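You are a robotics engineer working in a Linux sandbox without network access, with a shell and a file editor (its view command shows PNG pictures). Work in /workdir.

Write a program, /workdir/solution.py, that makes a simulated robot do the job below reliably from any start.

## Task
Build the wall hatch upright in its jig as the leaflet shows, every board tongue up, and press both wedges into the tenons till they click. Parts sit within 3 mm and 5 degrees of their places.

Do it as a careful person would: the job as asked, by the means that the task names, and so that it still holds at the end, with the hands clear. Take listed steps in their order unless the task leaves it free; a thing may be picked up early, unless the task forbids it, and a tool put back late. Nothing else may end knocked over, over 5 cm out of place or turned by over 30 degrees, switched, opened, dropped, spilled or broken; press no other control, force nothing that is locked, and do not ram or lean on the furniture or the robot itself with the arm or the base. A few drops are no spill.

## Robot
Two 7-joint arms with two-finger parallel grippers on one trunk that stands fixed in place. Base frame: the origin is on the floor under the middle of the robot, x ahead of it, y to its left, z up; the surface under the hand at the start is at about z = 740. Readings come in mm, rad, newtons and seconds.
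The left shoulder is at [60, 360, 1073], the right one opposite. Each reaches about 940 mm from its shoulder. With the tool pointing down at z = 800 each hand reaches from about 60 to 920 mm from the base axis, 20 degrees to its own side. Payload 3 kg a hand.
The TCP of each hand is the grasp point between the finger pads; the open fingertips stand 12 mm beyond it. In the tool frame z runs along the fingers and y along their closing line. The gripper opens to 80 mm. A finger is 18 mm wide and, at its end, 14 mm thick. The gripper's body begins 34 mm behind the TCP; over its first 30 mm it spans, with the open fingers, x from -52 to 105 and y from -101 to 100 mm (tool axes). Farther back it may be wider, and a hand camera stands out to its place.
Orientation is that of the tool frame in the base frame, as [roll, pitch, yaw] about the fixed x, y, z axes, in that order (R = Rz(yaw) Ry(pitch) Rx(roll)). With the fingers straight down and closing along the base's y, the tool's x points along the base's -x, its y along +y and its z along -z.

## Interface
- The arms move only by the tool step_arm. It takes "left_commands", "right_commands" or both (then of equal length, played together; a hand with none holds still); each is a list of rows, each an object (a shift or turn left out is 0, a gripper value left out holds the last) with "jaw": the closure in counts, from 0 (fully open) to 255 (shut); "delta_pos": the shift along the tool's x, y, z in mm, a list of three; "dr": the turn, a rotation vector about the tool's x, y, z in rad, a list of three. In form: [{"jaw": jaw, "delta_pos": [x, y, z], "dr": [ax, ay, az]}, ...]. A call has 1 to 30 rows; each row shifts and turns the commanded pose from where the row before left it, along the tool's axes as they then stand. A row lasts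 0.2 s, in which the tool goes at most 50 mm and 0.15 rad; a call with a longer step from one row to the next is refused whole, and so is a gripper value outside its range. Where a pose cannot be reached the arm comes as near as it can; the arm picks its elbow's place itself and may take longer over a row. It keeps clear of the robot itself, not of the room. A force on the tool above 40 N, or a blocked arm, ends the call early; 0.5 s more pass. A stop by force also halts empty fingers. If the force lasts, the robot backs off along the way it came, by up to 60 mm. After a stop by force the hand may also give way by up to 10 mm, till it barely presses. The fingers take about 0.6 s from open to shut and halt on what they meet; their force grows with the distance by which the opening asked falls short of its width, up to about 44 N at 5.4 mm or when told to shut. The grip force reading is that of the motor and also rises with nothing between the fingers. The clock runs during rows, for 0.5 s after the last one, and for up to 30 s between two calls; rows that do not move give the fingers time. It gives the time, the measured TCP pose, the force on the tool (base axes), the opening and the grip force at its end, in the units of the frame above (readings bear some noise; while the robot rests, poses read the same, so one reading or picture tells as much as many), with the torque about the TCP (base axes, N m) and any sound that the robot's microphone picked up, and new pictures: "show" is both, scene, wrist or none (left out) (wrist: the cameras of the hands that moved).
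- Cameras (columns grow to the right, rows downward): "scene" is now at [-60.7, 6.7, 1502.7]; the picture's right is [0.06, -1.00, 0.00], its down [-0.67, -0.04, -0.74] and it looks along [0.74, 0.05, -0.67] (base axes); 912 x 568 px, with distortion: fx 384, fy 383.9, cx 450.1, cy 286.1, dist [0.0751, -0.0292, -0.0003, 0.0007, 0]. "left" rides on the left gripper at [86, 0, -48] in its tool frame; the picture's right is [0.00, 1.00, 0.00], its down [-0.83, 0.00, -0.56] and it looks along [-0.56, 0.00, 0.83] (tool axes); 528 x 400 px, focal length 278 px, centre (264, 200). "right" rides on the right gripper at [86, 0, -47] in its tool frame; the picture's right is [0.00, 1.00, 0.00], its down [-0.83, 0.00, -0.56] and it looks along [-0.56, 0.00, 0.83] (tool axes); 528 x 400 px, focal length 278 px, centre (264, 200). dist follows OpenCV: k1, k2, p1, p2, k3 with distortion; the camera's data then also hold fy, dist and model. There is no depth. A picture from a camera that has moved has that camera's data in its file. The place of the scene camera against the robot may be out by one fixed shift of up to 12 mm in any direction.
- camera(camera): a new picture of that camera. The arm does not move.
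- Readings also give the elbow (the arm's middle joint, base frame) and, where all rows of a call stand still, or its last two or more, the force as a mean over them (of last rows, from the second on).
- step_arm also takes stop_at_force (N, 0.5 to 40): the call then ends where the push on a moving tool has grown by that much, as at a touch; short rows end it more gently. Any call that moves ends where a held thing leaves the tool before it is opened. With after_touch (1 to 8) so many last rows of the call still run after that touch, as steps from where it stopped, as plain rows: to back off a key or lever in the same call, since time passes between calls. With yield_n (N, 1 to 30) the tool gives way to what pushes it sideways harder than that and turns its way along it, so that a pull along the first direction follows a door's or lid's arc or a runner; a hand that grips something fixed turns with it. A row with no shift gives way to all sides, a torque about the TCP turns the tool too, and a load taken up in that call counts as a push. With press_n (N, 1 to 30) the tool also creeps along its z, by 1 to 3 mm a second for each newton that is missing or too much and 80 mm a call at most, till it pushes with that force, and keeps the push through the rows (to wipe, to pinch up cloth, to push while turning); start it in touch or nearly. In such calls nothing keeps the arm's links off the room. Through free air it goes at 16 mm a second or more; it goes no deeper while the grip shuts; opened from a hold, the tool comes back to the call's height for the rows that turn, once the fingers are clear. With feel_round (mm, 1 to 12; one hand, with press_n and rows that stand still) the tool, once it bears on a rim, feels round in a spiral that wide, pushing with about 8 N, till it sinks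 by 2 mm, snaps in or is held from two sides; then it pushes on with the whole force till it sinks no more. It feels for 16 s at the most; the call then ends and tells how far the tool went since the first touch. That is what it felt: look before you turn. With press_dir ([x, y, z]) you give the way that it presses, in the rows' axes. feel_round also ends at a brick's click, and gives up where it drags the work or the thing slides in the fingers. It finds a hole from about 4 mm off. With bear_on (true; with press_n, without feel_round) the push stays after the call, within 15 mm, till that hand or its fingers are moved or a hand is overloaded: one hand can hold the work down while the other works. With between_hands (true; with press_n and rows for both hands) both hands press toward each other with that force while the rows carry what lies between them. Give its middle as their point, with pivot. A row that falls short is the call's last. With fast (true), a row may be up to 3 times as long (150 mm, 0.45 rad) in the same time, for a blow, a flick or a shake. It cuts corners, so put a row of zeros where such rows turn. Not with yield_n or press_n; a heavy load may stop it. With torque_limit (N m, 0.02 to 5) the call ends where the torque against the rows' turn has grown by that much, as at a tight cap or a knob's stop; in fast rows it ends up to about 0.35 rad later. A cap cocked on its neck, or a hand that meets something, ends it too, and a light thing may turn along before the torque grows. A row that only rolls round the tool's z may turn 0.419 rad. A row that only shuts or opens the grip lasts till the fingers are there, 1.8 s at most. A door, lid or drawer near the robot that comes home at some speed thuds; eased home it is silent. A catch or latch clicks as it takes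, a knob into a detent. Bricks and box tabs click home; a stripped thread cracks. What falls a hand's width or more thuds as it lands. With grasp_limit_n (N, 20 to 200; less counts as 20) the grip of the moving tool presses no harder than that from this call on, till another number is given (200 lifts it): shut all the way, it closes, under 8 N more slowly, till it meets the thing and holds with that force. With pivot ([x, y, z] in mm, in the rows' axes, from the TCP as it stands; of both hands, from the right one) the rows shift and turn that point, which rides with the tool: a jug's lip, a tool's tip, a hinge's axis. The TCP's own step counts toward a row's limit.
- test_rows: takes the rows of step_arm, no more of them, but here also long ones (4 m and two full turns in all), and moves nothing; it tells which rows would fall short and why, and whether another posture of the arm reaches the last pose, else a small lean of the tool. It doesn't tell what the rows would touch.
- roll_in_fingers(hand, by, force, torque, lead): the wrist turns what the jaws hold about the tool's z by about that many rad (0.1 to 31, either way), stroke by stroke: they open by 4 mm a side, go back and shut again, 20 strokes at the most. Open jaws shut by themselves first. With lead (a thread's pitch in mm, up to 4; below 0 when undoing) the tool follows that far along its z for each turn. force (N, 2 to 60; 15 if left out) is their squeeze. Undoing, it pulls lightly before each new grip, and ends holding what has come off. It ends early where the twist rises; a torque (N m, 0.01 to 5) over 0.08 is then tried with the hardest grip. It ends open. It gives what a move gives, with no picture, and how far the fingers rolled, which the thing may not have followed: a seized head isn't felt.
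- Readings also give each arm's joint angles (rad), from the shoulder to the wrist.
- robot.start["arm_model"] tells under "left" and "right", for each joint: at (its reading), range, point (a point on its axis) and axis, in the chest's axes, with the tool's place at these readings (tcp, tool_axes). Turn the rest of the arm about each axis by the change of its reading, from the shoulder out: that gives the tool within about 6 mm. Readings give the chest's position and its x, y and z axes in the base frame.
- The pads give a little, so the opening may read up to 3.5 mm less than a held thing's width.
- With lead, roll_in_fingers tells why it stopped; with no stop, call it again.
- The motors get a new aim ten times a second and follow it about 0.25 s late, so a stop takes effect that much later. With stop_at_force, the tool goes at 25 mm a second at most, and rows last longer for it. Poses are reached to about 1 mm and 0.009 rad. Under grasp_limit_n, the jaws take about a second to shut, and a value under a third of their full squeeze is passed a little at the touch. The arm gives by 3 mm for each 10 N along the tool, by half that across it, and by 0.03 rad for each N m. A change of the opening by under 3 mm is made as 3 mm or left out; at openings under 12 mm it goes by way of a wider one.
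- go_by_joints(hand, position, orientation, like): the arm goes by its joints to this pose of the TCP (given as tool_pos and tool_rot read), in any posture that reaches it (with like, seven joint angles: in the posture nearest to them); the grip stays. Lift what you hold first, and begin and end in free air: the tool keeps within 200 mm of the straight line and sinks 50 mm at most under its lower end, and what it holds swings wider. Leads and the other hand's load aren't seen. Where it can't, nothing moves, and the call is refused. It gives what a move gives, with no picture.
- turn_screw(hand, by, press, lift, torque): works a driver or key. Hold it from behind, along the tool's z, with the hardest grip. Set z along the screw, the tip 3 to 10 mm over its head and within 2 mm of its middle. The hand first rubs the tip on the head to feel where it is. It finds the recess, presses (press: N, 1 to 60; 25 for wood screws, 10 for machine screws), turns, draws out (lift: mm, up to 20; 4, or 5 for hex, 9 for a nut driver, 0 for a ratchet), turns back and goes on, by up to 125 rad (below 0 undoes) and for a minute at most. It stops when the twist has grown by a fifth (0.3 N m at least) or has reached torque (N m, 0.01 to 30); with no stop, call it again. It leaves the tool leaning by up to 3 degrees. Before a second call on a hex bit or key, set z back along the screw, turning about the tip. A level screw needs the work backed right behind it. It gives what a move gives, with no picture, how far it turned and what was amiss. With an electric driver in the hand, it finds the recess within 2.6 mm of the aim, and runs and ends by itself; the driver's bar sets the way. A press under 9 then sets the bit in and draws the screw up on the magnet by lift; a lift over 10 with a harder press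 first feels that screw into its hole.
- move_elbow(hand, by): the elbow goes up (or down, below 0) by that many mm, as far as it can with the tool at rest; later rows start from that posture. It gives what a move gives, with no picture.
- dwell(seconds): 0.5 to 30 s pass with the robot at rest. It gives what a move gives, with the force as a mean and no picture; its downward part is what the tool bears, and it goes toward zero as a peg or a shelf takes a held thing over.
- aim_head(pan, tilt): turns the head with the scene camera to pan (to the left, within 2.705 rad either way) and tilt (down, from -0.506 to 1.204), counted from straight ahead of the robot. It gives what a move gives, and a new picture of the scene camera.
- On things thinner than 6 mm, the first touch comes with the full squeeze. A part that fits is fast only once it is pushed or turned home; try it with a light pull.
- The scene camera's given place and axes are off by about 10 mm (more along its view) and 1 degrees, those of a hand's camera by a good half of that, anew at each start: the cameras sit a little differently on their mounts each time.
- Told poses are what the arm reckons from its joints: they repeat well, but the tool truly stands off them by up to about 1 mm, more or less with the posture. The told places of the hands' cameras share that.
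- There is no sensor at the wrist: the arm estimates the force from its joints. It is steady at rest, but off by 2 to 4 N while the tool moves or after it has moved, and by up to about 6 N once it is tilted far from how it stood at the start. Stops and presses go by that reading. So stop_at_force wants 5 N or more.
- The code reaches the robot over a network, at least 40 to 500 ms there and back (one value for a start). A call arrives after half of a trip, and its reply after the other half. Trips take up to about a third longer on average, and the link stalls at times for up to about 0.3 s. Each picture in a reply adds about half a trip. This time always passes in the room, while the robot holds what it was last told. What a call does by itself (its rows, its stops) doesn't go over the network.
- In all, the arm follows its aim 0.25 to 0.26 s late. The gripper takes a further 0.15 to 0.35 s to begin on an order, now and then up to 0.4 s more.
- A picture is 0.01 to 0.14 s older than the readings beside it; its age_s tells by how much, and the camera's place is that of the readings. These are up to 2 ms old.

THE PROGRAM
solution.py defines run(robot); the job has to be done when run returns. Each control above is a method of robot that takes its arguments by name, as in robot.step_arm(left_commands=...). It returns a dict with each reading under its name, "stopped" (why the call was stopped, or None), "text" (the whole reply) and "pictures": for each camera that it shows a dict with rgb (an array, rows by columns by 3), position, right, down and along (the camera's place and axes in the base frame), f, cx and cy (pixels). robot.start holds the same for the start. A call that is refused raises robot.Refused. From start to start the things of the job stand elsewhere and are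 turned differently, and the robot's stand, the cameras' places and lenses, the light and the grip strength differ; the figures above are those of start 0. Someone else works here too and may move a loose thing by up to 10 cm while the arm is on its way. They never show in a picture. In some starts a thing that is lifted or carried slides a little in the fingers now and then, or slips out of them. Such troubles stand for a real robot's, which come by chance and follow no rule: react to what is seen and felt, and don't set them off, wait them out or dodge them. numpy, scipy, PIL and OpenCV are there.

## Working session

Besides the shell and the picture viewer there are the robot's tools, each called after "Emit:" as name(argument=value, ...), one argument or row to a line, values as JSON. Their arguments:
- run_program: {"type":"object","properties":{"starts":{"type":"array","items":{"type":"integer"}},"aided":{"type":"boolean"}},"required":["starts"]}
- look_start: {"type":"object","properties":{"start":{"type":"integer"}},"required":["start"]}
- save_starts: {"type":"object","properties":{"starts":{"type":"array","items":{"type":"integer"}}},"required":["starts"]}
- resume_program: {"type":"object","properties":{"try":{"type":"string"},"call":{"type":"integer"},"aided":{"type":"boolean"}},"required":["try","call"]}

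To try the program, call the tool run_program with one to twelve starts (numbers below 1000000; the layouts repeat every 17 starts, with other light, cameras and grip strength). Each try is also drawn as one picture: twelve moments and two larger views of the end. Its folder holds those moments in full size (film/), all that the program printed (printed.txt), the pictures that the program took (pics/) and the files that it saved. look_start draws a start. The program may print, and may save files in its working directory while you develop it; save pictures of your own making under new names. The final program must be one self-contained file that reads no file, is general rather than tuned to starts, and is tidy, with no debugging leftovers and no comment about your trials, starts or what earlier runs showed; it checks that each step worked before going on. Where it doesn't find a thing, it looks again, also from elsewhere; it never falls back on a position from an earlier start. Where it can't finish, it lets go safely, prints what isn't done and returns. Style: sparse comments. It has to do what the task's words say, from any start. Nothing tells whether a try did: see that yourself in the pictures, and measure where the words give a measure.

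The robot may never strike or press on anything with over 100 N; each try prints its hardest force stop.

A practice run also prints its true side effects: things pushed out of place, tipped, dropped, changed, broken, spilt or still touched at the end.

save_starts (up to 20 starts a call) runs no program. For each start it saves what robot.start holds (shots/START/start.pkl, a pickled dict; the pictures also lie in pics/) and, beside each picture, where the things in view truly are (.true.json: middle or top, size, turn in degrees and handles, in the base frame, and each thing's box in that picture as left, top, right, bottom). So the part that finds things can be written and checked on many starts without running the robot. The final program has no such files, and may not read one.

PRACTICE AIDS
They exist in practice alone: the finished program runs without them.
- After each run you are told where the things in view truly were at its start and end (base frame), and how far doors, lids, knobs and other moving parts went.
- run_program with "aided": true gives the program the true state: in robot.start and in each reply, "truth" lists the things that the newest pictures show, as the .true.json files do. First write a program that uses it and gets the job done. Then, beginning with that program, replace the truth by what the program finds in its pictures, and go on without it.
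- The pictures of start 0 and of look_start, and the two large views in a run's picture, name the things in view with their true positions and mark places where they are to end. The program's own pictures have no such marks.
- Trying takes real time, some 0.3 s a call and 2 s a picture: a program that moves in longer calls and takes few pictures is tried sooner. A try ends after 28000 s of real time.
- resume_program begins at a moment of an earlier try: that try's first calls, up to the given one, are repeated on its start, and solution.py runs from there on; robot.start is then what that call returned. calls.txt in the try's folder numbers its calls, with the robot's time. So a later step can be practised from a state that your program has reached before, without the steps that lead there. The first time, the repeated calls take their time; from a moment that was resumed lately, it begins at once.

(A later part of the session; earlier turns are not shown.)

```bash
cd /workdir && ls && wc -l src/* && cat build.sh && cat src/h_eyes.py
```

```text
K0.pkl
__pycache__
ana.py
ba.pkl
ba1.py
ba2.py
ba3.py
build.sh
data.py
debug.py
ed.py
ev.py
ev_pick.pkl
exp1.py
exp2.py
exp3.py
exp4.py
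exp5.py
exp6.py
exp7.py
exp8.py
fake.py
fits.pkl
fo.py
kin.py
lc.py
lc.sh
lg.sh
lib0.py
lib1.py
lib2.py
meas.py
mem.txt
mkresume.py
mont.py
mounts.pkl
mounts2.pkl
off.py
pics
resume.py
runs
sh.py
shots
show.py
simik.py
solution.py
src
src_bak1
src_bak2
src_bak3
src_bak4
src_bak5
src_bak6
src_final
start0
stub.py
t1.py
t10.py
t11.py
t12.py
t13.py
t14.py
t15.py
t16.py
t2.py
t20.py
t21.py
t22.py
t23.py
t24.py
t25.py
t26.py
t27.py
t3.py
t30.py
t31.py
t32.py
t33.py
t34.py
t35.py
t36.py
t37.py
t38.py
t39.py
t4.py
t40.py
t41.py
t42.py
t43.py
t44.py
t5.py
t6.py
t7.py
t8.py
t9.py
tints.pkl
tools.py
torture.py
torture2.py
tracks.pkl
v
wp.py
wrap.py
   125 src/a_geo.py
   215 src/b_parts.py
   194 src/c_arm.py
   226 src/d_fit.py
   253 src/e_find.py
   376 src/f_plan.py
    58 src/g_move.py
   273 src/h_eyes.py
   281 src/i_job.py
  2001 total
#!/bin/bash
# build.sh [extra files]: development build; build.sh final: the program alone
cd /workdir
if [ "$1" = final ]; then cat src/[a-z]_*.py > solution.py; else cat src/[a-z]_*.py debug.py "$@" > solution.py; fi
python -m py_compile solution.py; python -m pyflakes solution.py 2>/dev/null | head


# ---------------------------------------------------------------- looking

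CALIBRATION = ((0, 80, (0,)), (55, 42, (0,)), (0, 55, (180,)), (0, 75, (90, 270)), (-25, 45, (0,)))
AROUND = ((0, 82, (0, 180)), (-35, 55, (0, 180)), (0, 48, (0, 180)), (55, 55, (0, 180)))
SLIDE_IN_FINGERS = (4, 0.5, 3), (0.8, 2.5, 0.8)
ARM_ERROR = 1.2, 0.15
PLAY_IN_JIG = (0.4, 0.6, 0.3), (0.05, 0.1, 0.14)


class Eyes(Mover):
    """Finds the things on the bench and keeps track of them."""

    def __init__(self, robot):
        super().__init__(robot)
        self.robot, self.jig, self.last_seen = robot, None, None

    def look(self, arm, target, distance, sides):
        return [arm.shoot() for swing, rise, rolls in sides
                if self.post(arm, self.viewpoints(arm, target, [(distance, swing, rise, roll) for roll in rolls]))]

    def spot_jig(self):
        for pan in (0, 0.5, -0.5):
            picture = self.robot.aim_head(pan=pan, tilt=0.75)['pictures']['scene']
            lens = np.array([[picture['f'], 0, picture['cx']], [0, picture['f'], picture['cy']], [0, 0, 1]])
            straight = cv2.undistort(picture['rgb'], lens, np.array(picture.get('dist', [0] * 5), float))
            view = View({**picture, 'rgb': straight}, told_pose(picture), HAND[:0])
            view.bench_tint = bench_tint(view, self.table)
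            if jig := find_fixture([view], JIG, [], self.table):
                return jig
        raise Trouble('the jig is nowhere to be seen')

    def calibrate(self, arm):
        """Works out where the jig stands and how the arm's camera really sits, from several views of the jig."""
        views, tools = [], []
        for distance, side in itertools.product((320, 280, 360), CALIBRATION):
            for view in self.look(arm, self.jig.middle, distance, [side]):
                views.append(view)
                tools.append(arm.pose)
            if len(views) < 4 or side is not CALIBRATION[-1]:
                continue
            arm.bench_tint = bench_tint(views[0], self.table)
            for view, tool in zip(views, tools):
                view.pose, view.bench_tint = tool @ arm.mount, arm.bench_tint
            if jig := find_fixture(views, JIG, [], self.table):
                doubts = [Doubt(((6, 6, 1), (0, 0, 2)), (jig, jig.pose)),
                          Doubt((7, 0.6), *((view, view.pose) for view in views))]
                fit(views, [jig], doubts + [Doubt((0.5, 0.1), pair) for pair in zip(views, tools)], [])
                if evidence(views, jig, []).convinces:
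                    mount = np.mean([inv(tool) @ view.pose for view, tool in zip(views, tools)], 0)
                    arm.mount = aimed(mount[:3, 3], mount[:3, 2], mount[:3, 1])
                    self.jig.pose = jig.pose
                    return views
        raise Trouble(f'the {arm.name} camera does not make out the jig')

    def survey(self):
        for arm in self.arms:
            self.park(arm)
        self.jig = self.spot_jig()
        self.things.append(self.jig)
        views = []
        for arm in self.arms:
            views += self.calibrate(arm)
            views += self.look(arm, self.jig.middle + 320 * arm.side * Y, 380, AROUND)
            self.park(arm)
        self.table = self.jig.boxes[0, 2, 3] - JIG.size[2] / 2
        for kind in NESTS:
            if fixture := find_fixture(views, kind, self.things, self.table):
                fit(views, [fixture], [Doubt(((3, 3, 0.3), (0, 0, 1.5)), (fixture, fixture.pose))], self.things)
                self.things.append(fixture)
        self.find_missing(views)
        self.map_bench(views)
        self.searching, self.last_seen = False, self.jig.middle

    def map_bench(self, views):
        """Finds the bench's front edge, and fences off whatever is not plain bench behind the jig."""
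        grid = bench_grid(self.table)
        free = (from_above(views, PALE, self.table)[0] > 1) | (depth_in(grid + 5 * Z, boxes_of(self.things)) > -25)
        free = cv2.medianBlur(np.uint8(free), 15) > 0
        x, y = grid[:, 0, 0], grid[0, :, 1]
        self.front = np.median(x[free.argmax(0)][free.any(0)]) + 40
        self.sides = np.percentile(y[np.nonzero(free[x < self.jig.middle[0]])[1]], (10, 90))
        backs = np.where(free | (x < self.jig.middle[0] + 100)[:, None], x[-1], x[:, None]).min(0)
        self.unexplored = [box((backs[n].min(), 1400), (y[n[0]], y[n[-1]] + CELL), (0, self.table + 280))
                           for n in np.array_split(np.arange(len(y)), 16)]

    def find_missing(self, views, seats=()):
        """Looks for the missing parts in the places made for them, then anywhere on the bench."""
        for seat in seats:
            if seat.kind in self.missing() and not any(seat.holds(part) for part in self.loose(seat.kind)):
                thing = identify(views, Thing(seat.kind, seat.place()), [seat.kind], self.things)
                verdict = evidence(views, thing, self.things)
                if verdict.proves(thing.kind) or verdict.betrays(thing.kind):
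                    self.things.append(thing)
        places = [(kinds, t.pose @ pose) for t in self.things for kinds, pose in NESTS.get(t.kind, ())]
        guesses = {Thing(kinds[0], pose): kinds for kinds, pose in places if set(kinds) & set(self.missing())}
        guesses = {guess: kinds for guess, kinds in guesses.items()
                   if all(norm(t.middle - guess.middle) > 10 for t in self.things)}
        for guess, kinds in guesses.items():
            others = self.things + [other for other in guesses if other is not guess]
            readings = [identify(views, Thing(kind, guess.pose), [kind], others)
                        for kind in kinds if kind in self.missing()]
            self.things += [thing for thing in readings if evidence(views, thing, others).proves(thing.kind)][:1]
        region = box((self.front - 50, 1150), 750, (self.table - 5, self.table + 340))
        while self.missing() and (thing := find_part(views, list(self.missing()), self.things, self.bench, region)):
            self.things.append(thing)

    def look_round(self, spot, distance):
        """Pictures of a spot from sides as different as can be had."""
        around, views = spot + 0.2 * distance * CORNERS * [1, 1, 0], []
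        arms = [arm for arm in self.arms if (spot - self.jig.middle)[1] * arm.side > -160]

        def worth(view):
            eye = view.pose[:3, 3]
            novelty = min([0.7] + [norm(eye - other.pose[:3, 3]) / distance for other in views])
            shown = view.shows(around, boxes_of(self.placed.values())).mean()
            return 2 * novelty + shown + (eye - spot)[2] / distance / 2

        for arm in arms:
            outlooks = [(distance, RANDOM.uniform(-70, 130), RANDOM.uniform(35, 88),
                         RANDOM.choice([0, 0, 90, 180, 270])) for _ in range(200)]
            found = [(arm.view_from(tool, 80), cost, q, tool) for cost, q, tool in self.viewpoints(arm, spot, outlooks)]
            for _ in range(5 - len(arms)):
                options = [(0.1 * (cost + norm(q - arm.q)) - worth(view), q, tool) for view, cost, q, tool in found]
                if self.post(arm, options):
                    views.append(arm.shoot())
        return views

    def review(self, views):
        """Corrects the places of the loose parts, and forgets those that are gone."""
        for part in self.loose():
            before = part.pose
            refit(views, part, self.things)
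            verdict = evidence(views, part, self.things)
            if verdict.refutes:
                self.things.remove(part)
            elif not verdict.convinces:
                part.pose = before

    def search(self, seats):
        """Looks for the missing parts, outward from where one was last seen; in full if the seats can't do without."""
        middle, kind = self.jig.middle, seats[0].kind
        near = np.clip(self.last_seen, middle - [150, 500, 0], middle + [120, 500, 0])
        far = [(middle + [x, y, 0], 350) for x in (-100, 120) for y in range(-450, 451, 300)]
        close = [(middle + [x, y, 0], 210) for x in (-120, 30, 150) for y in range(-490, 491, 140)]
        looks = sorted(far + close, key=lambda look: norm(look[0] - near) + (look[1] < 300) * 400 * (kind is not WEDGE))
        first = [(near, 330), (near, 220), *((carry(seat.place(), kind.middle), 260) for seat in seats)]
        self.searching = True
        try:
            for count, (spot, distance) in enumerate(first + looks, 1):
                views = self.look_round(spot, distance)
                if len(views) > 1:
                    self.review(views)
                    self.find_missing(views, seats)
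                if not self.missing() or count >= len(first) and self.loose(kind):
                    return
        finally:
            self.searching = False
        raise Unfinishable(f'can not find the {kind.name}')

    def check_pick(self, arm, part):
        view, turns = arm.shoot(), np.array([0.6, 0.6, 1]) * (0.7 + 80 / part.kind.size.max())
        fit([view], [part], [Doubt(((2, 2, 0.8), turns), (part, frame(part.middle)))], self.things, tries=12)
        if not evidence([view], part, self.things)._replace(short_edges=np.nan).convinces:
            raise Lost(part)

    def watch(self, observer, part, references, doubts, views, tolerance, keep_clear=HAND[:0], at_least=0):
        """Adds views until they should tell well enough where a part's marks are against the nearest references."""
        marks = carry(part.pose, part.kind.marks)
        things = [part] + [t for t in references if t in self.things]
        nearest = [max(things[1:], key=lambda t: depth_in(mark, t.boxes), default=references[0]) for mark in marks]
        G = np.concatenate([motion(mark[None], part, doubts) - motion(mark[None], other, doubts)
                            for mark, other in zip(marks, nearest)])

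        def spread(*more):
            H = np.eye(G.shape[2]) + sum(information(view, things, doubts, self.things) for view in more) + known
            return np.sqrt((G @ inv(H) * G).sum((1, 2)).max())

        def in_sight(view):
            share = view.shows(around, boxes_of(t for t in self.things if t not in things)).mean()
            return share - norm(view.pose[:3, 3] - marks.mean(0)) / 1000

        around = (marks[:, None] + 15 * CORNERS).reshape(-1, 3)
        for count in range(max(2, at_least)):
            known = sum(information(view, things, doubts, self.things) for view in views)
            if count >= at_least and spread() < tolerance:
                return
            options = []
            if clearance(observer.body, keep_clear) > 20:
                from_here = observer.view_from(observer.pose, observer.width)
                options.append((max(spread(from_here) / tolerance, 0.8) - 0.1, None, None))
            if not options or options[0][0] > 0.9 or count or at_least > 1:
                outlooks = [(130 + RANDOM.uniform(0, 18) ** 2, RANDOM.uniform(-50, 90), RANDOM.uniform(10, 75),
                             RANDOM.choice([0, 0, 0, 90, 180, 270])) for _ in range(300)]
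                found = [(observer.view_from(tool, 80), cost, q, tool)
                         for cost, q, tool in self.viewpoints(observer, marks.mean(0) - 10 * Z, outlooks, keep_clear)]
                found.sort(key=lambda option: 0.03 * option[1] - in_sight(option[0]) + RANDOM.uniform(0, 0.3))
                options = options[:not count] + [(max(spread(view) / tolerance, 0.8) + 0.03 * cost, q, tool)
                                                 for view, cost, q, tool in found[:30]]
            if self.post(observer, options):
                views.append(observer.shoot())

    def play_of(self, supports, *riders):
        """The doubts about placed parts: the whole has play in the jig, and each part in its joints."""
        parts = [t for t in supports if t is not self.jig]
        whole = Doubt(PLAY_IN_JIG, *((t, self.jig.pose) for t in (*parts, *riders)))
        return [whole] + [Doubt(leeway(t.kind, 0.25), (t, t.pose)) for t in parts if t.kind is not TONGUED_RAIL]

    def measure(self, arm, supports=(), tolerance=2.8, keep_clear=None, stay=False):
        """Finds how the load sits in the hand and against its supports; tells whether it was made out.

        With stay, the other hand looks from where it is.
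        """
        part, own = arm.load, arm.shoot()
        views = [own, arm.other.shoot()] if stay else [own]
        keep_clear = arm.body if keep_clear is None else keep_clear
        doubts = [Doubt(SLIDE_IN_FINGERS, (part, arm.pose)), Doubt(ARM_ERROR, (part, arm.pose), (own, arm.pose)),
                  *self.play_of(supports)]
        for attempt in range(1 if stay else 3):
            if not stay:
                self.watch(arm.other, part, supports or [own], doubts, views, tolerance, keep_clear, 2 * bool(attempt))
            before = {owner: owner.pose for owner in (*supports, *views)}
            readings = []
            for pose in self.poses_in_hand(arm, views):
                for owner in before:
                    owner.pose = before[owner]
                part.pose = pose
                fit(views, [part, *supports], doubts + [wobble(view) for view in views], self.things)
                verdict = evidence(views, part, self.things)
                readings.append((verdict.odds - 15 * bool(readings), verdict, {t: t.pose for t in (part, *supports)}))
                if verdict.convinces and not verdict.short_edges < 0.42:
                    break
            _, verdict, poses = max(readings, key=lambda reading: reading[0])
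            for owner, pose in (before | poses if verdict.convinces else before).items():
                owner.pose = pose
            if verdict.convinces:
                if supports and not stay:
                    self.check_way_round(views, part, verdict)
                arm.grip = inv(part.pose) @ arm.pose
                return True
        part.pose = arm.pose @ inv(arm.grip)
        return False

    def check_way_round(self, views, part, verdict):
        """Corrects a part's pose if it looks clearly more like one that is turned over."""
        others = [t for t in self.things if t is not part]
        best = identify(views, part, [part.kind], others)
        if gap_between(best, part.pose) > 10 and evidence(views, best, others).merit > 1.15 * verdict.merit + 10:
            part.pose = best.pose

    def poses_in_hand(self, arm, views):
        """Yields the expected pose of the load, then others that the pictures suggest."""
        yield arm.pose @ inv(arm.grip)
        known = [t for t in self.things if t is not arm.load]
        clues = [Clues(view, arm.load.kind.colour, known) for view in views]
        for angles, shifts in ((range(-10, 11), range(-9, 10, 3)), (range(-80, 81, 2), (0,))):
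            slips = np.array([turn(Y, a) @ shift(x, 0, z) for a in angles for x in shifts for z in range(-9, 10, 3)])
            yield from best_guesses(clues, arm.load.kind, arm.pose @ slips @ inv(arm.grip), count=2)

    def locate_seated(self, part, supports, observer, looks):
        """Measures a part that was let go in its seat."""
        doubts = [Doubt(((0.6, 0.6, 4), (1.2, 0.6, 0.6)), (part, part.pose @ frame(part.kind.marks.mean(0))))]
        doubts += self.play_of(supports, part)
        views, expected = [], part.pose
        for attempt in range(2):
            self.watch(observer, part, supports, doubts, views, 1.3, observer.other.body, looks + attempt)
            part.pose = expected
            fit(views, [part, *supports], doubts + [wobble(view) for view in views], self.things)
            verdict = evidence(views, part, self.things)
            if verdict.convinces or verdict.betrays(part.kind):
                return
        raise Lost(part)
```

```bash
cd /workdir && cat src/i_job.py | head -520
```

```text
# ---------------------------------------------------------------- the job

ENTRY, BLOCKED, SEATED, PRESSED_HOME = 12, 22, 2.0, 3.0
GOES_PER_SEAT, GOES_PER_GRIP = 24, 4


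def level(pose, like):
    """The pose's place and long axis, upright and heading as the other pose."""
    return aimed(pose[:3, 3], Z, pose[:3, 1] * np.sign(pose[:3, 1] @ like[:3, 1]))


class Job(Eyes):
    def __init__(self, robot):
        super().__init__(robot)
        self.steps, self.fumbles = list(self.leaflet()), 0

    def leaflet(self):
        """The leaflet's steps; the seats within one may be filled in any order."""
        placed, stiles = self.placed, ['left stile', 'right stile']

        def on_rail(side):
            offset = shift(0, side * (MORTISE_Y + TENON_Y), RAIL_HEIGHT) @ turn(Z, 90 + 90 * side)
            return lambda: level(placed['bottom rail'].pose, self.jig.pose) @ offset

        def between_stiles(z):
            def place():
                left, right = (carry(placed[name].pose, [0, TENON_Y, STILE_BODY]) for name in stiles)
                return aimed((left + right) / 2 + Z * z, Z, left - right)
            return place

        def in_tenon(name):
            return lambda: level(placed[name].pose @ shift(0, TENON_Y, STILE_BODY + HEAD - 20), self.jig.pose)

        yield [Seat('bottom rail', TONGUED_RAIL, lambda: self.jig.pose, JIG_WALL, ['jig'])]
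        yield [Seat(name, STILE, on_rail(side), FOOT, ['bottom rail', 'jig']) for name, side in zip(stiles, (1, -1))]
        for n, kind in enumerate([PALE_BOARD] * 4 + [SLOTTED_BOARD, PALE_BOARD]):
            depth, falls = STILE_BODY - n * BOARD_HEIGHT, (0, 20, 40) if n < 3 else (0,)
            yield [Seat(f'board {n + 1}', kind, between_stiles(-depth), depth, stiles, (-40, 0, 1), falls)]
        yield [Seat('top rail', GROOVED_RAIL, between_stiles(0), HEAD, stiles)]
        yield [Seat(name.replace('stile', 'wedge'), WEDGE, in_tenon(name), 20, [name, 'top rail'], falls=(0, 6))
               for name in stiles]

    def supports(self, seat):
        return [self.placed.get(name, self.jig) for name in seat.supports]

    def clicked(self):
        return any(sound in arm.heard for arm in self.arms for sound in ('snap', 'click'))

    def pick(self, seats):
        """Takes a part for the seats, first of all one that lies against the work; gives the arm that holds it."""
        parts, work = self.loose(seats[0].kind), boxes_of([self.jig, *self.placed.values()])
        parts = [part for part in parts if clearance(part.boxes, work) < 10] or parts
        for squeeze in (0, 4)[:1 + self.setbacks % 2]:
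            if self.fumbles < 3 and (plan := self.plan_pick(parts, seats, 1.0 + self.fumbles - squeeze)):
                return self.grasp(*plan, SLACK - squeeze)
        self.fumbles = 0
        plan = self.plan_nudge(parts, seats)
        if plan:
            self.nudge(*plan)
        raise Lost(plan[0] if plan else parts[0])

    def grasp(self, part, arm, i, tilt, q, slack):
        grip, width, above = part.kind.grips[i], part.kind.widths[i], shift(0, 0, self.lift_for(part))
        self.travel(arm, q, above @ tilted(part.pose @ grip, tilt))
        arm.jaws(width + abs(tilt) / 2 + slack)
        self.check_pick(arm, part)
        tool = tilted(part.pose @ grip, tilt)
        arm.slide(above @ tool, stride=15)
        arm.slide(tool, stop_at_force=12)
        self.fumbles += 1
        if norm((arm.pose - tool)[:3, 3]) < 3:
            arm.jaws(0)
            if -3.5 < arm.width - width < 2 + abs(tilt) / 2:
                arm.hold(part, grip)
                arm.heard = arm.other.heard = ''
                self.lift(arm, above @ tool)
                self.fumbles = 0
                return arm
            arm.jaws(width + abs(tilt) / 2 + slack)
        arm.slide(above @ tool)
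        raise Lost(part)

    def lift(self, arm, top):
        """Lifts the load; from the edge of the arm's reach it is also drawn in, where there is room."""
        clear, drawn_in = shift(0, 0, 18) @ arm.aim, shift(-min(arm.load.middle[0] - self.jig.middle[0], 100)) @ top
        gaps = clearance(np.array([clear, *line(clear, drawn_in, 6)])[:, None] @ arm.on_tool, self.obstacles(arm.load))
        if (top - drawn_in)[0, 3] > 40 and gaps.min() > 4:
            arm.slide(clear, stride=9)
            top = drawn_in
        arm.slide(top, stride=12)

    def nudge(self, part, pose, press, on_top):
        """Pushes or drags a part over the bench with the fingertips."""
        arm, q, path = press
        arm.jaws(0)
        self.travel(arm, q, path[0])
        if not on_top:
            if arm.lower(path[2, 2, 3], 9) < 2 and arm.slide(path[-2], stop_at_force=12):
                part.pose = pose
        elif arm.lower(path[2, 2, 3] - 10, 9, stride=2) > 1:
            guard = {'stop_at_force': 22} if part.kind is WEDGE else {}
            arm.bear_down((path[-2] - path[2])[:3, 3], 8, **guard)
            part.pose = pose
        arm.slide(shift(0, 0, HOVER) @ arm.aim)

    def put_down(self, arm):
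        tool, q = self.plan_rest(arm)
        self.travel(arm, q, shift(0, 0, HOVER) @ tool)
        arm.lower(tool[2, 3] - 4, 8, stride=2)
        arm.load = None
        arm.jaws(arm.width + SLACK)
        arm.slide(shift(0, 0, HOVER) @ tool)

    def hand_over(self, giver, seats):
        part, taker = giver.load, giver.other
        pose, i, q_giver, q_taker = self.plan_handover(giver, seats)
        grip, width, back = part.kind.grips[i], part.kind.widths[i], shift(0, 0, -HOVER)
        self.travel(giver, q_giver, pose @ giver.grip)
        self.travel(taker, q_taker, pose @ grip @ back)
        taker.jaws(width + SLACK + 6)
        if not self.measure(giver, stay=True) or gap_between(part, pose) > 15:
            taker.slide(taker.aim @ back, stop_at_force=10)
            return
        tool = part.pose @ grip
        taker.slide(tool @ back, stride=15)
        if taker.slide(tool, stop_at_force=12):
            taker.jaws(0)
            if abs(taker.width - width) < 3:
                taker.hold(part, inv(part.pose) @ taker.pose)
                giver.load = None
                giver.jaws(giver.width + SLACK + 6)
                giver.slide(giver.aim @ back)
                return
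            taker.jaws(width + SLACK + 6)
        taker.slide(tool @ back)

    def insert(self, arm, seat, q, flip, fall):
        part, staging = arm.load, seat.path(flip, fall)[0]
        self.travel(arm, q, staging @ arm.grip)
        body = arm.boxes(arm.q, arm.on_tool, arm.pose)
        way = [body] + [frame(Z * z - seat.staging) @ body for z in (0, -seat.depth / 2, -seat.depth)]
        made_out = self.measure(arm, self.supports(seat), 0.8, np.concatenate(way))
        if not made_out or gap_between(part, staging) > (4 if part.kind is WEDGE else 8):
            return
        staging, goal = seat.path(flip, fall)[0] @ arm.grip, seat.place() @ flip @ arm.grip
        above = shift(0, 0, seat.depth + 4) @ goal
        arm.slide(staging, stride=10)
        try:
            if not (arm.slide(above, stop_at_force=10) and self.enter(arm, seat, goal[2, 3], fall)):
                arm.slide(shift(0, 0, above[2, 3] - arm.aim[2, 3]) @ arm.aim, stride=10)
                arm.slide(staging)
                return
            arm.load, part.pose = None, seat.place() @ flip
            arm.jaws(arm.width + SLACK + 3)
        finally:
            if not arm.load:
                arm.slide(way_out(arm.aim, above[2, 3] - arm.aim[2, 3]))
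        self.confirm(seat, part, arm.other)

    def enter(self, arm, seat, bottom, fall):
        """Takes the load down into its seat, feeling for the way where it is caught; tells whether to let it go."""
        part, entered = arm.load, bottom + seat.depth - ENTRY
        if arm.lower(entered, 9) > 3:
            arm.feel_in()
            if arm.lower(entered, 9) > 3:
                return False
        if len(part.kind.marks) > 1 or fall:
            expected = carry(part.pose, part.kind.marks)
            if not self.measure(arm, self.supports(seat), stay=True):
                return False
            slip = carry(part.pose, part.kind.marks) - expected
            if slip[:, 2].max() > 5 or part.kind is WEDGE and norm(slip) > 4:
                return False
        if arm.lower(bottom + (fall or -3), 16) + fall > min(BLOCKED + fall, seat.depth - ENTRY + 3):
            return False
        if part.kind is WEDGE and not fall and not self.clicked():
            arm.lower(bottom - 12, 30, stride=1)
        return True

    def confirm(self, seat, part, observer):
        """Checks that a part sits in its seat, and presses it home where it stands proud. A wedge has to click."""
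        for attempt in range(5):
            if part.kind is WEDGE and self.clicked():
                return self.accept(seat, part)
            self.locate_seated(part, self.supports(seat), observer, 1 + bool(attempt))
            heights = seat.heights(part)
            if not seat.holds(part):
                break
            if part.kind is not WEDGE and heights.max() < (SEATED if attempt < 2 else PRESSED_HOME):
                return self.accept(seat, part)
            if 0 < attempt < 4:
                observer = self.press_home(part, part.kind.marks[heights.argmax()], heights.max()) or observer
        seat.misfits += 1
        raise Lost(part)

    def accept(self, seat, part):
        """Books a part as placed; the joints tell where the placed parts are better than the last pictures."""
        self.placed[seat.name], self.setbacks = part, 0
        for filled in (seat for step in self.steps for seat in step if seat.name in self.placed):
            self.placed[filled.name].pose = filled.home(self.placed[filled.name])

    def press_home(self, part, mark, proud):
        """Presses a part down with shut fingertips, as near to a mark as they get; gives the hand that stayed free."""
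        end = part.kind.middle * Z + mark * Y
        points = np.linspace(end * [1, 0.9, 1], part.kind.middle, 5) if len(part.kind.marks) > 1 else end[None]
        if press := self.plan_press(part, carry(part.pose, points), -proud * Z):
            arm, q, path = press
            arm.jaws(0)
            self.travel(arm, q, path[0])
            arm.lower(path[-2, 2, 3] - 12, 30 if part.kind is WEDGE else 18, stride=2)
            arm.slide(path[0])
            return arm.other
        return None

    def advance(self, seats):
        """One go at getting a part nearer to one of the seats."""
        arm = next((arm for arm in self.arms if arm.load), None)
        if not arm:
            if self.missing():
                self.search(seats)
            for seat, part in itertools.product(seats, self.loose(seats[0].kind)):
                if seat.holds(part) and seat.misfits < 2:
                    return self.confirm(seat, part, self.arms[int(part.middle[1] < 0)])
            arm = self.pick(seats)
            for seat in seats:
                seat.misfits = 0
        part, arm.goes = arm.load, arm.goes + 1
        if arm.goes > GOES_PER_GRIP:
            self.put_down(arm)
            raise Lost(part)
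        if not self.measure(arm):
            raise Trouble(f'can not make out the {part.kind.name} in the {arm.name} hand')
        options = [(seat, *self.rate_placings(arm, part, seat, arm.grip[None], [arm.width])) for seat in seats]
        seat, costs, starts, ways = min(options, key=lambda option: option[1][0])
        if np.isfinite(costs[0]):
            return self.insert(arm, seat, starts[0], *ways[0])
        return self.hand_over(arm, seats)

    def fill(self, step):
        """Keeps at one step of the leaflet until its seats are filled."""
        reason = 'it does not go in'
        for go in itertools.count():
            seats = [seat for seat in step if seat.name not in self.placed]
            if not seats:
                return
            if go == GOES_PER_SEAT * len(step):
                raise Unfinishable(f'gave up on the {seats[0].name}: {reason}')
            try:
                self.advance(seats)
            except Trouble as trouble:
                reason = trouble
                self.setbacks += 1
                if isinstance(trouble, Lost):
                    self.last_seen = trouble.thing.middle
                    self.things.remove(trouble.thing)

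    def let_go(self):
        """Puts down what the hands still hold and takes them clear."""
        for arm in self.arms:
            with contextlib.suppress(Trouble):
                if arm.load:
                    self.put_down(arm)
        for arm in self.arms:
            with contextlib.suppress(Trouble):
                self.park(arm)


def run(robot):
    job = Job(robot)
    try:
        job.survey()
        for step in job.steps:
            job.fill(step)
    except (Trouble, Unfinishable, robot.Refused) as reason:
        undone = [seat.name for step in job.steps for seat in step if seat.name not in job.placed]
        print(f'Stopped, {reason}. Not done: {", ".join(undone)}.')
    else:
        print('The hatch is built and both wedges have clicked.')
    job.let_go()
```

```bash
cd /workdir && cat src/g_move.py && cat src/f_plan.py
```

```text
class Mover(Planner):
    """Carries out planned moves."""

    def travel(self, arm, q, pose):
        self.make_room(arm, q)
        route = self.plan_route(arm, q)
        if route is None and not arm.other.load:
            self.park(arm.other)
            route = self.plan_route(arm, q)
        if route is None:
            raise Trouble(f'no free way for the {arm.name} arm')
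        stops = []
        for a, b in itertools.pairwise(route):
            legs = int(np.ceil((abs(b - a) * [1, 1, 1, 1, 0.6, 0.6, 0.4]).max() / 0.8))
            stops += list(np.linspace(a, b, 1 + legs)[1:])
        for stop in stops[:-1]:
            arm.swing(stop, arm.reach(stop))
        arm.swing(q, pose)

    def make_room(self, arm, q):
        if not arm.other.load and clearance(arm.boxes(q, arm.on_tool), arm.other.body, 60) < 35:
            self.park(arm.other)

    def park(self, arm):
        pose = aimed((self.front - 110, 430 * arm.side, self.table + 330), -Z, Y)
        if norm(arm.pose - pose) > 5:
            costs, starts = self.rate(arm, pose[None, None], arm.on_tool, self.obstacles(arm.load))
            if np.isfinite(costs[0]) and self.plan_route(arm, starts[0]) is not None:
                self.travel(arm, starts[0], pose)

    def viewpoints(self, arm, target, outlooks, keep_clear=HAND[:0]):
        """The reachable ones of some camera poses, as (cost, posture, tool pose).

        An outlook is (distance, swing, rise, roll); the swing counts from the target's near side toward the arm's.
        """
        tools = []
        for distance, swing, rise, roll in outlooks:
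            way = carry(turn(Z, -swing * arm.side) @ turn(Y, rise), -X)
            tools.append(aimed(target + distance * way, -way, -Z) @ turn(Z, roll) @ inv(arm.mount))
        fixed = np.concatenate([self.obstacles(), keep_clear])
        costs, starts = self.rate(arm, np.array(tools)[:, None], hand_boxes(80), fixed, 20, 40)
        return [option for option in zip(costs, starts, tools) if np.isfinite(option[0])]

    def post(self, arm, options):
        """Takes an empty hand to the best viewpoint that there is a way to; tells whether it got there."""
        for _, q, tool in sorted(options, key=lambda option: option[0])[:3]:
            try:
                if q is not None:
                    self.travel(arm, q, tool)
                    if arm.width < 75:
                        arm.jaws(80)
                return True
            except Lost:
                raise
            except Trouble:
                continue
        return False

# ---------------------------------------------------------------- planning

HOVER, SLACK, SPARE_REACH, HANDOVER_COST = 55, 9, 45, 4.0
TILTS = (0, 7, 11, 15, -12, 22, -24, 33)


def line(A, B, spacing=16):
    """Poses from just after A to B, which differ by a shift."""
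    n = int(1 + norm(B[:3, 3] - A[:3, 3]) / spacing)
    return [A + (B - A) * (i + 1) / n for i in range(n)]


def swept(boxes, distance):
    """The tool's boxes, stretched over a move back along its axis."""
    half = abs(boxes[..., :3, :3]).sum(-1) + Z * distance / 2
    result = np.zeros_like(boxes)
    result[..., [0, 1, 2], [0, 1, 2]], result[..., 3] = half, boxes[..., 3] - np.append(Z * distance / 2, 0)
    return result


def hands_for(widths):
    shapes = {w: hand_boxes(w + SLACK) for w in set(widths)}
    return np.array([shapes[w] for w in widths])


def tilted(tools, degrees):
    """Tool poses tipped out of the closing plane, so that the wrist comes nearer to the robot."""
    axes = unit(np.cross(tools[..., :3, 1], Z))
    axes *= np.where(axes[..., 1:2] > 0, -1, 1)
    result = tools.copy()
    result[..., :3, :3] = Rotation.from_rotvec(axes * degrees, degrees=True).as_matrix() @ tools[..., :3, :3]
    return result


def way_out(tools, rise):
    """Where the open hand goes from a placed part: up, or back if it came from the side."""
    result = tools.copy()
    result[..., :3, 3] += np.where(tools[..., 2, 2, None] < -0.6, Z * rise, -45 * tools[..., :3, 2])
    return result


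def top_spots(part, points):
    """Where verticals through some points within a part come out on top."""
    return points + Z * (depth_in(points[:, None] + np.arange(300)[:, None] * Z, part.boxes) > 0).sum(1)[:, None]


def dragged(part, share, way):
    """The poses of a part that is drawn along by a point, at a share of its length from the middle."""
    held, steps = part.middle + share * part.span, np.linspace(0, 1, 2 + int(norm(way) / 8))
    start = np.arctan2(np.cross(way, share * part.span) @ Z, way @ part.span * share) if share else 0
    swings = 2 * np.arctan(np.tan(start / 2) * np.exp(-steps * norm(way) / norm(part.span))) - start
    moves = np.tile(np.eye(4), (len(steps), 1, 1))
    moves[:, :3, :3] = Rotation.from_rotvec(np.outer(swings, Z)).as_matrix()
    moves[:, :3, 3] = held + np.outer(steps, way)
    return moves @ frame(-held) @ part.pose


class Seat:
    """A place in the hatch. The part goes from a staging point to above its place, then down by depth."""

    def __init__(self, name, kind, place, depth, supports, staging=(0, 0, 14), falls=(0,)):
        self.name, self.kind, self.place, self.depth, self.supports = name, kind, place, depth, supports
        self.staging, self.falls, self.misfits = np.array(staging), falls, 0

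    def path(self, flip, fall):
        goal = self.place() @ flip
        above = shift(0, 0, self.depth + 4) @ goal
        staging = shift(*self.staging) @ above
        return np.array([staging] + line(staging, above) + line(above, shift(0, 0, fall) @ goal))

    def home(self, part):
        return min((self.place() @ flip for flip in self.kind.flips), key=lambda pose: norm(pose - part.pose))

    def heights(self, part):
        """How far the part's marks stand above their places."""
        return (carry(part.pose, self.kind.marks) - carry(self.home(part), self.kind.marks))[:, 2]

    def holds(self, part):
        """Whether the part is in the seat, if only part way down."""
        heights = self.heights(part)
        gap = gap_between(part, shift(0, 0, heights.mean()) @ self.place())
        return gap < 8 + min(np.ptp(heights) / 2, 10) and -8 < heights.min() and heights.max() < self.depth - 2


class Planner:
    """Finds grips, postures and free ways among the things on the bench."""

    def __init__(self, robot):
        self.arms = left, right = Arm(robot, 'left'), Arm(robot, 'right')
        left.other, right.other = right, left
        self.things, self.placed, self.setbacks = [], {}, 0
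        self.table, self.front, self.sides = 740.0, 600.0, (-400, 400)
        self.unexplored, self.searching = [box((REACH, 1400), 900, (self.table, self.table + 280))], True

    @property
    def bench(self):
        return box((-400, 1400), 900, (0, self.table))

    def missing(self):
        return PARTS - collections.Counter(t.kind for t in self.things)

    def loose(self, *kinds):
        taken = [*self.placed.values(), *(arm.load for arm in self.arms)]
        return [t for t in self.things if t.kind in (kinds or PARTS) and t not in taken]

    def obstacles(self, *but):
        room = [self.bench, box(80, 80, (0, 1700)), box((1160, 1400), 900, (0, 2000)), *self.unexplored]
        if self.searching:
            room.append(box((self.front - 40, 1400), 900, (0, self.table + 60)))
        return np.concatenate([room, boxes_of(t for t in self.things if t not in but)])

    def rate(self, arm, paths, on_tool, fixed, least=1.0, ample=7.0):
        """Cost and starting posture for each straight tool path (n, m, 4, 4); infinite where it can't be done."""
        costs, starts = np.full(len(paths), np.inf), np.zeros((len(paths), 7))
        on_tool = np.broadcast_to(on_tool, (len(paths), *on_tool.shape[-3:]))
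        n = np.nonzero(arm.spare_reach(paths).min(1) > 0)[0]
        room = np.full(len(paths), ample)
        for step in paths.swapaxes(0, 1)[::-1]:
            if len(n):
                room[n] = np.minimum(room[n], clearance(step[n, None] @ on_tool[n], fixed, ample))
                n = n[room[n] > least]
        if not len(n):
            return costs, starts
        first, good = arm.postures(paths[n, 0])
        n, first = np.repeat(n, good.shape[1])[good.ravel()], first[good]
        q, strain, room = first, arm.strain(first), room[n]
        for step in paths.swapaxes(0, 1):
            if len(n):
                q, good = arm.solve(step[n], q, 4)
                room = np.minimum(room, clearance(arm.boxes(q, HAND[:0]), fixed, ample))
                strain = np.maximum(strain, arm.strain(q))
                n, first, q, strain, room = (v[good & (room > least)] for v in (n, first, q, strain, room))
        whim = RANDOM.uniform(0, 0.4 * min(self.setbacks, 5), len(paths))
        total = strain + (1 - room / ample) + 0.02 * norm(first - arm.q, axis=1) + whim[n]
        order = np.argsort(-total)
        costs[n[order]], starts[n[order]] = total[order], first[order]
        return costs, starts

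    def lift_for(self, part):
        """How far a part has to rise to come free."""
        lifts = np.arange(HOVER, 280, 20)
        gaps = clearance(np.array([shift(0, 0, lift - 10) @ part.boxes for lift in lifts]), self.obstacles(part))
        return lifts[(gaps > -2).argmax()]

    def rate_picks(self, arm, part, tilt, least=1.0):
        kind, lift = part.kind, self.lift_for(part)
        tools = tilted(part.pose @ kind.grips, tilt)
        bites = kind.widths / 2 * abs(np.sin(np.radians(tilt))) <= np.maximum(kind.depths - 7, 0)
        n = np.nonzero(bites & (tools[:, 2, 2] < -0.55))[0]
        paths = np.stack([shift(0, 0, h) @ tools[n] for h in np.linspace(lift, 0, 2 + lift // 20)], 1)
        costs, starts = np.full(len(tools), np.inf), np.zeros((len(tools), 7))
        if len(n):
            hands = hands_for(kind.widths[n] + abs(tilt) / 2)
            costs[n], starts[n] = self.rate(arm, paths, hands, self.obstacles(part), least)
        return costs, starts

    def rate_placings(self, arm, part, seat, grips, widths):
        """For each grip the best way to the seat: cost, starting posture and (flip, fall)."""
        ways, results = list(itertools.product(part.kind.flips, seat.falls)), []
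        for flip, fall in ways:
            paths = seat.path(flip, fall) @ grips[:, None]
            if not fall:
                paths = np.concatenate([paths, way_out(paths[:, -1:], 0)], 1)
            costs, starts = self.rate(arm, paths, hands_for(widths), self.obstacles(part))
            results.append((costs + fall / 40, starts))
        costs, starts = (np.array(v) for v in zip(*results))
        best = costs.argmin(0)
        return costs.min(0), starts[best, np.arange(len(grips))], [ways[i] for i in best]

    @staticmethod
    def room_beside(kind, grip, width):
        """Cost of each of a kind's grips for its nearness to a hand that already holds the part."""
        gap = clearance(kind.grips[:, None] @ swept(hands_for(kind.widths), HOVER),
                        grip @ swept(hand_boxes(width + SLACK), HOVER), 25.0)
        return np.where(gap > 6, 1 - gap / 25, np.inf)

    def costs_to_go(self, seats, part):
        """Yields what each grip of each arm costs from there on, allowing one more handover each time."""
        kind = part.kind
        costs = {arm: kind.costs + np.min([self.rate_placings(arm, part, seat, kind.grips, kind.widths)[0]
                                           for seat in seats], 0) for arm in self.arms}
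        for _ in range(3):
            yield costs
            before, costs = costs, dict(costs)
            for arm in self.arms:
                takers = before[arm.other]
                for i in np.argsort(takers + RANDOM.exponential(0.7, len(takers)))[:12]:
                    if np.isfinite(takers[i]):
                        beside = self.room_beside(kind, kind.grips[i], kind.widths[i])
                        costs[arm] = np.minimum(costs[arm], kind.costs + beside + takers[i] + HANDOVER_COST)

    def plan_pick(self, parts, seats, least=1.0):
        """The best of (part, arm, number of the grip, tilt, posture above it), if there is any."""
        stages = itertools.tee(self.costs_to_go(seats, parts[0]), len(TILTS))
        for tilt, costs_to_go in zip(TILTS, stages):
            picks = {(part, arm): self.rate_picks(arm, part, tilt, least) for part in parts for arm in self.arms}
            if all(np.isinf(costs).all() for costs, _ in picks.values()):
                continue
            for to_go in costs_to_go:
                part, arm = min(picks, key=lambda k: (picks[k][0] + to_go[k[1]]).min())
                costs = picks[part, arm][0] + to_go[arm]
                if np.isfinite(costs.min()):
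                    return part, arm, costs.argmin(), tilt, picks[part, arm][1][costs.argmin()]
        return None

    def plan_press(self, part, points, way, headings=360):
        """How shut fingertips can come down at a part and go on by way: (arm, posture, path), if they can.

        They come down over one of the points, the earlier the better.
        """
        spots, options = top_spots(part, points), []
        ranks, yaws, leans, offsets = (RANDOM.choice(values, 1200) for values in
                                       (len(points), headings, both((0, 10, 20, 30, 38, 45)), (0, 0, 0, 4, 8, 12, 15)))
        edges = 9 * np.clip(leans / 20, -1, 1) - np.where(leans < 0, -offsets, offsets) * (abs(leans) < 15)
        tools = np.array([frame(spots[rank]) @ turn(Z, yaw) @ turn(Y, 180 + lean) @ shift(edge, 0, -12)
                          for rank, yaw, lean, edge in zip(ranks, yaws, leans, edges.clip(-9, 9))])
        moves = [Z * HOVER, Z * 20, *np.linspace(0 * way, way, 2 + int(norm(way) / 25)), way + Z * 30]
        paths = np.stack([frame(move) @ tools for move in moves], 1)
        for arm in self.arms:
            costs, starts = self.rate(arm, paths, hand_boxes(0), self.obstacles(part))
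            costs += 0.7 * ranks + abs(leans) / 25 + offsets / 5
            options.append((costs.min(), arm, starts[costs.argmin()], paths[costs.argmin()]))
        cost, *best = min(options, key=lambda option: option[0])
        return best if np.isfinite(cost) else None

    def plan_push(self, part, way):
        """The same for fingertips that get behind a part."""
        corners, ahead = carry(part.boxes[0], CORNERS), unit(way)
        spot = part.middle - ahead * (((part.middle - corners) @ ahead).max() + 17)
        spot[2] = max(corners[:, 2].min(), self.table) + 2.5
        headings = np.degrees(np.arctan2(way[1], way[0])) + np.arange(4) * 90
        return self.plan_press(part, spot[None], way + 6 * ahead, headings)

    def hardship(self, part, to_go):
        """About how many mm of reach and room the easiest of the useful grips on a part lacks."""
        tools, lack = part.pose @ part.kind.grips, np.inf
        for arm in self.arms:
            short = np.maximum(SPARE_REACH - arm.spare_reach(tools), 0)
            lack = np.minimum(lack, np.where(np.isfinite(to_go[arm]), short, np.inf))
        n = np.nonzero(tools[:, 2, 2] < -0.55)[0]
        if len(n):
            room = clearance(tools[n, None] @ hands_for(part.kind.widths[n]), self.obstacles(part), 4.0)
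            lack[n] += 4 * (4 - room)
        return lack[n].min(initial=200)

    def drags(self, part, count):
        """Yields some level moves that a part is free to make, as (share, way, pose after it)."""
        fixed, raised = self.obstacles(part), grown(part.kind.hull[:1], -min(3, part.kind.size.min() / 4))
        tight = min(clearance(shift(0, 0, 2) @ part.pose @ raised, fixed), 0)
        for _ in range(count):
            heading = (X, Y, unit(part.span * [1, 1, 0]))[RANDOM.integers(3)]
            angle = RANDOM.choice([0, 180, RANDOM.uniform(0, 360)])
            share = 0 if part.kind is WEDGE else RANDOM.choice([0, 0, 0.4, -0.4])
            way = carry(turn(Z, angle), heading) * RANDOM.uniform(20, 280)
            poses = dragged(part, share, way)
            x, y, _ = (poses @ part.kind.hull[0])[:, :3, 3].T
            free = clearance(shift(0, 0, 2) @ poses[:, None] @ raised, fixed, 0.0) > tight - 0.5
            free[1:] &= ((x > self.front + 10) & (self.sides[0] < y) & (y < self.sides[1]))[1:]
            last = np.cumprod(free).sum() - 1
            if last > 1:
                yield share, way * last / (len(poses) - 1), poses[last]

    def plan_nudge(self, parts, seats):
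        """A move of one of the parts, or of a neighbour, that leads toward a grip on one.

        Gives the part, its pose afterwards, the fingertips' plan and whether they bear on its top.
        """
        *_, to_go = self.costs_to_go(seats, parts[0])

        def rated(moved, count):
            for share, way, pose in list(self.drags(moved, count)):
                with moved.imagined_at(pose):
                    left = min(self.hardship(part, to_go) for part in parts)
                cost = left * (1 - norm(way) / 1200) + norm(way) / 30 + 15 * (moved not in parts)
                yield [cost + RANDOM.uniform(0, 3 * self.setbacks), moved, share, way, pose]

        near = [t for t in self.loose() if clearance(t.boxes, boxes_of(parts)) < 30]
        options = [option for thing in near for option in rated(thing, 240 // len(near))]
        for option in sorted(options, key=lambda option: -norm(option[3]) * RANDOM.random())[:20]:
            with option[1].imagined_at(option[4]):
                option[0] = min([option[0]] + [cost + 20 for cost, *_ in rated(option[1], 25)])
        options.sort(key=lambda option: option[0])
        for _, part, share, way, pose in options[:60]:
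            if part.kind is WEDGE and (press := self.plan_push(part, way)):
                return part, pose, press, False
        for _, part, share, way, pose in options[:30]:
            asides = np.array([-unit(way), X * 0, -2 * X]) * np.median(part.kind.size) / 6
            if press := self.plan_press(part, part.middle + share * part.span + asides, way):
                return part, pose, press, True
        return None

    def plan_handover(self, giver, seats):
        """The part's pose in the air, the number of the taker's grip, and both arms' postures."""
        part, kind, taker = giver.load, giver.load.kind, giver.other
        beside, fixed = self.room_beside(kind, giver.grip, giver.width), self.obstacles(part)
        poses = np.tile(np.eye(4), (1500, 1, 1))
        poses[:, :3, :3] = Rotation.random(len(poses), RANDOM).as_matrix()
        middles = [self.front, 0, self.table] + RANDOM.uniform([20, -90, 130], [110, 90, 300], (len(poses), 3))
        poses[:, :3, 3] = middles - poses[:, :3, :3] @ kind.middle
        poses = poses[clearance(poses[:, None] @ kind.hull, fixed) > 30]
        backs = np.array([shift(0, 0, -d) for d in np.linspace(0, HOVER, 3)])
        poses = poses[(poses @ giver.grip)[:, 2, 2] < 0.2]
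        retreats = (poses @ giver.grip)[:, None] @ backs
        giving, q_giver = self.rate(giver, retreats, hand_boxes(giver.width), fixed, 15, 30)
        giving += (poses @ kind.hull[0])[:, :3, 3] @ [-1 / 80, 0, 1 / 150]
        for to_go in self.costs_to_go(seats, part):
            costs = to_go[taker] + beside
            for i in np.argsort(costs)[:min(6, np.isfinite(costs).sum())]:
                approaches = (poses @ kind.grips[i])[:, None] @ backs[::-1]
                taking, q_taker = self.rate(taker, approaches, hand_boxes(60), fixed, 15, 30)
                total = giving + taking
                for n in np.argsort(total)[:min(10, np.isfinite(total).sum())]:
                    if clearance(taker.boxes(q_taker[n], HAND), giver.boxes(q_giver[n], HAND)) > 25:
                        return poses[n], i, q_giver[n], q_taker[n]
        raise Trouble(f'no way to pass the {kind.name} to the other hand')

    def plan_rest(self, arm):
        """A tool pose that lays the load on a free spot of the bench, and the posture above it."""
        fixed = self.obstacles(arm.load)
        draws = RANDOM.uniform([self.front + 50, self.sides[0], 0, -60],
                               [REACH - 80, self.sides[1], 360, 60], (1500, 4))
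        tools = np.array([shift(x, y) @ turn(Z, yaw) @ turn(Y, 180 + lean) for x, y, yaw, lean in draws])
        boxes = tools[:, None] @ arm.on_tool
        tools[:, 2, 3] += self.table + 3 - (boxes[..., 2, 3] - abs(boxes[..., 2, :3]).sum(-1)).min(1)
        loads = tools[:, None] @ inv(arm.grip) @ arm.load.kind.hull
        paths = np.stack([shift(0, 0, HOVER) @ tools, tools], 1)
        costs, starts = self.rate(arm, paths, hand_boxes(arm.width + SLACK), fixed)
        costs += loads[:, 0, 2, 3] / 5 + 50 * np.exp(-clearance(loads, fixed[1:]).clip(0) / 10)
        if np.isinf(costs.min()):
            raise Trouble(f'no place to put the {arm.load.kind.name} down')
        return tools[costs.argmin()], starts[costs.argmin()]

    def plan_route(self, arm, goal):
        """Postures from here to the goal, with free straight ways in joint space between them."""
        fixed, on_tool = np.concatenate([self.obstacles(arm.load), arm.other.body]), arm.on_tool
        ends = np.array([arm.q, goal])

        def room(q):
            gap = clearance(arm.boxes(q, on_tool), fixed, 25.0)
            if arm.load:
                middle = arm.reach(q) @ inv(arm.grip) @ np.append(arm.load.kind.middle, 1)
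                gap = np.minimum(gap, middle[:, 0] - self.front + 25)
            return gap

        def length(a, b):
            return norm((a - b) * [1, 1, 0.7, 0.7, 0.4, 0.4, 0.2], axis=-1)

        def free(a, b):
            a, b = np.broadcast_arrays(a, b)
            n, steps = np.arange(len(a)), int(4 + 45 * length(a, b).max(initial=0))
            for shares in np.array_split(RANDOM.permutation(steps + 1) / steps, 6):
                q = a[n, None] + shares[:, None] * (b - a)[n, None]
                needed = np.minimum(22, (tight + 35 * length(q[:, :, None], ends)).min(2))
                n = n[(room(q.reshape(-1, 7)).reshape(needed.shape) > needed).all(1)]
            return n

        def stride(a, b):
            return length(a, b) + norm((arm.reach(a) - arm.reach(b))[..., :3, 3], axis=-1) / 200

        tight = np.minimum(room(ends), 14) - 1.5
        if len(free(ends[:1], ends[1:])):
            return ends
        for spread in (0.15, 0.25, 0.4, 0.6, 0.3, 0.8):
            blend = np.clip(RANDOM.uniform(-0.4, 1.4, (240, 1)), 0, 1)
            asides = spread * RANDOM.uniform(0.3, 1, (240, 1)) * RANDOM.normal(size=(240, 7))
            vias = np.clip(arm.q + blend * (goal - arm.q) + asides, arm.low + 0.1, arm.high - 0.1)
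            vias = vias[room(vias) > 22]
            first, last = vias[free(arm.q, vias)], vias[free(goal, vias)]
            total = stride(arm.q, first)[:, None] + stride(first[:, None], last) + stride(last, goal)
            a, b = np.repeat(first, len(last), 0), np.tile(last, (len(first), 1))
            for batch in np.array_split(np.argsort(total.ravel() + 0.2 * (a != b).any(1))[:600], 10):
                for i in batch[free(a[batch], b[batch])]:
                    return np.array([arm.q, a[i], b[i], goal])
        return None
```

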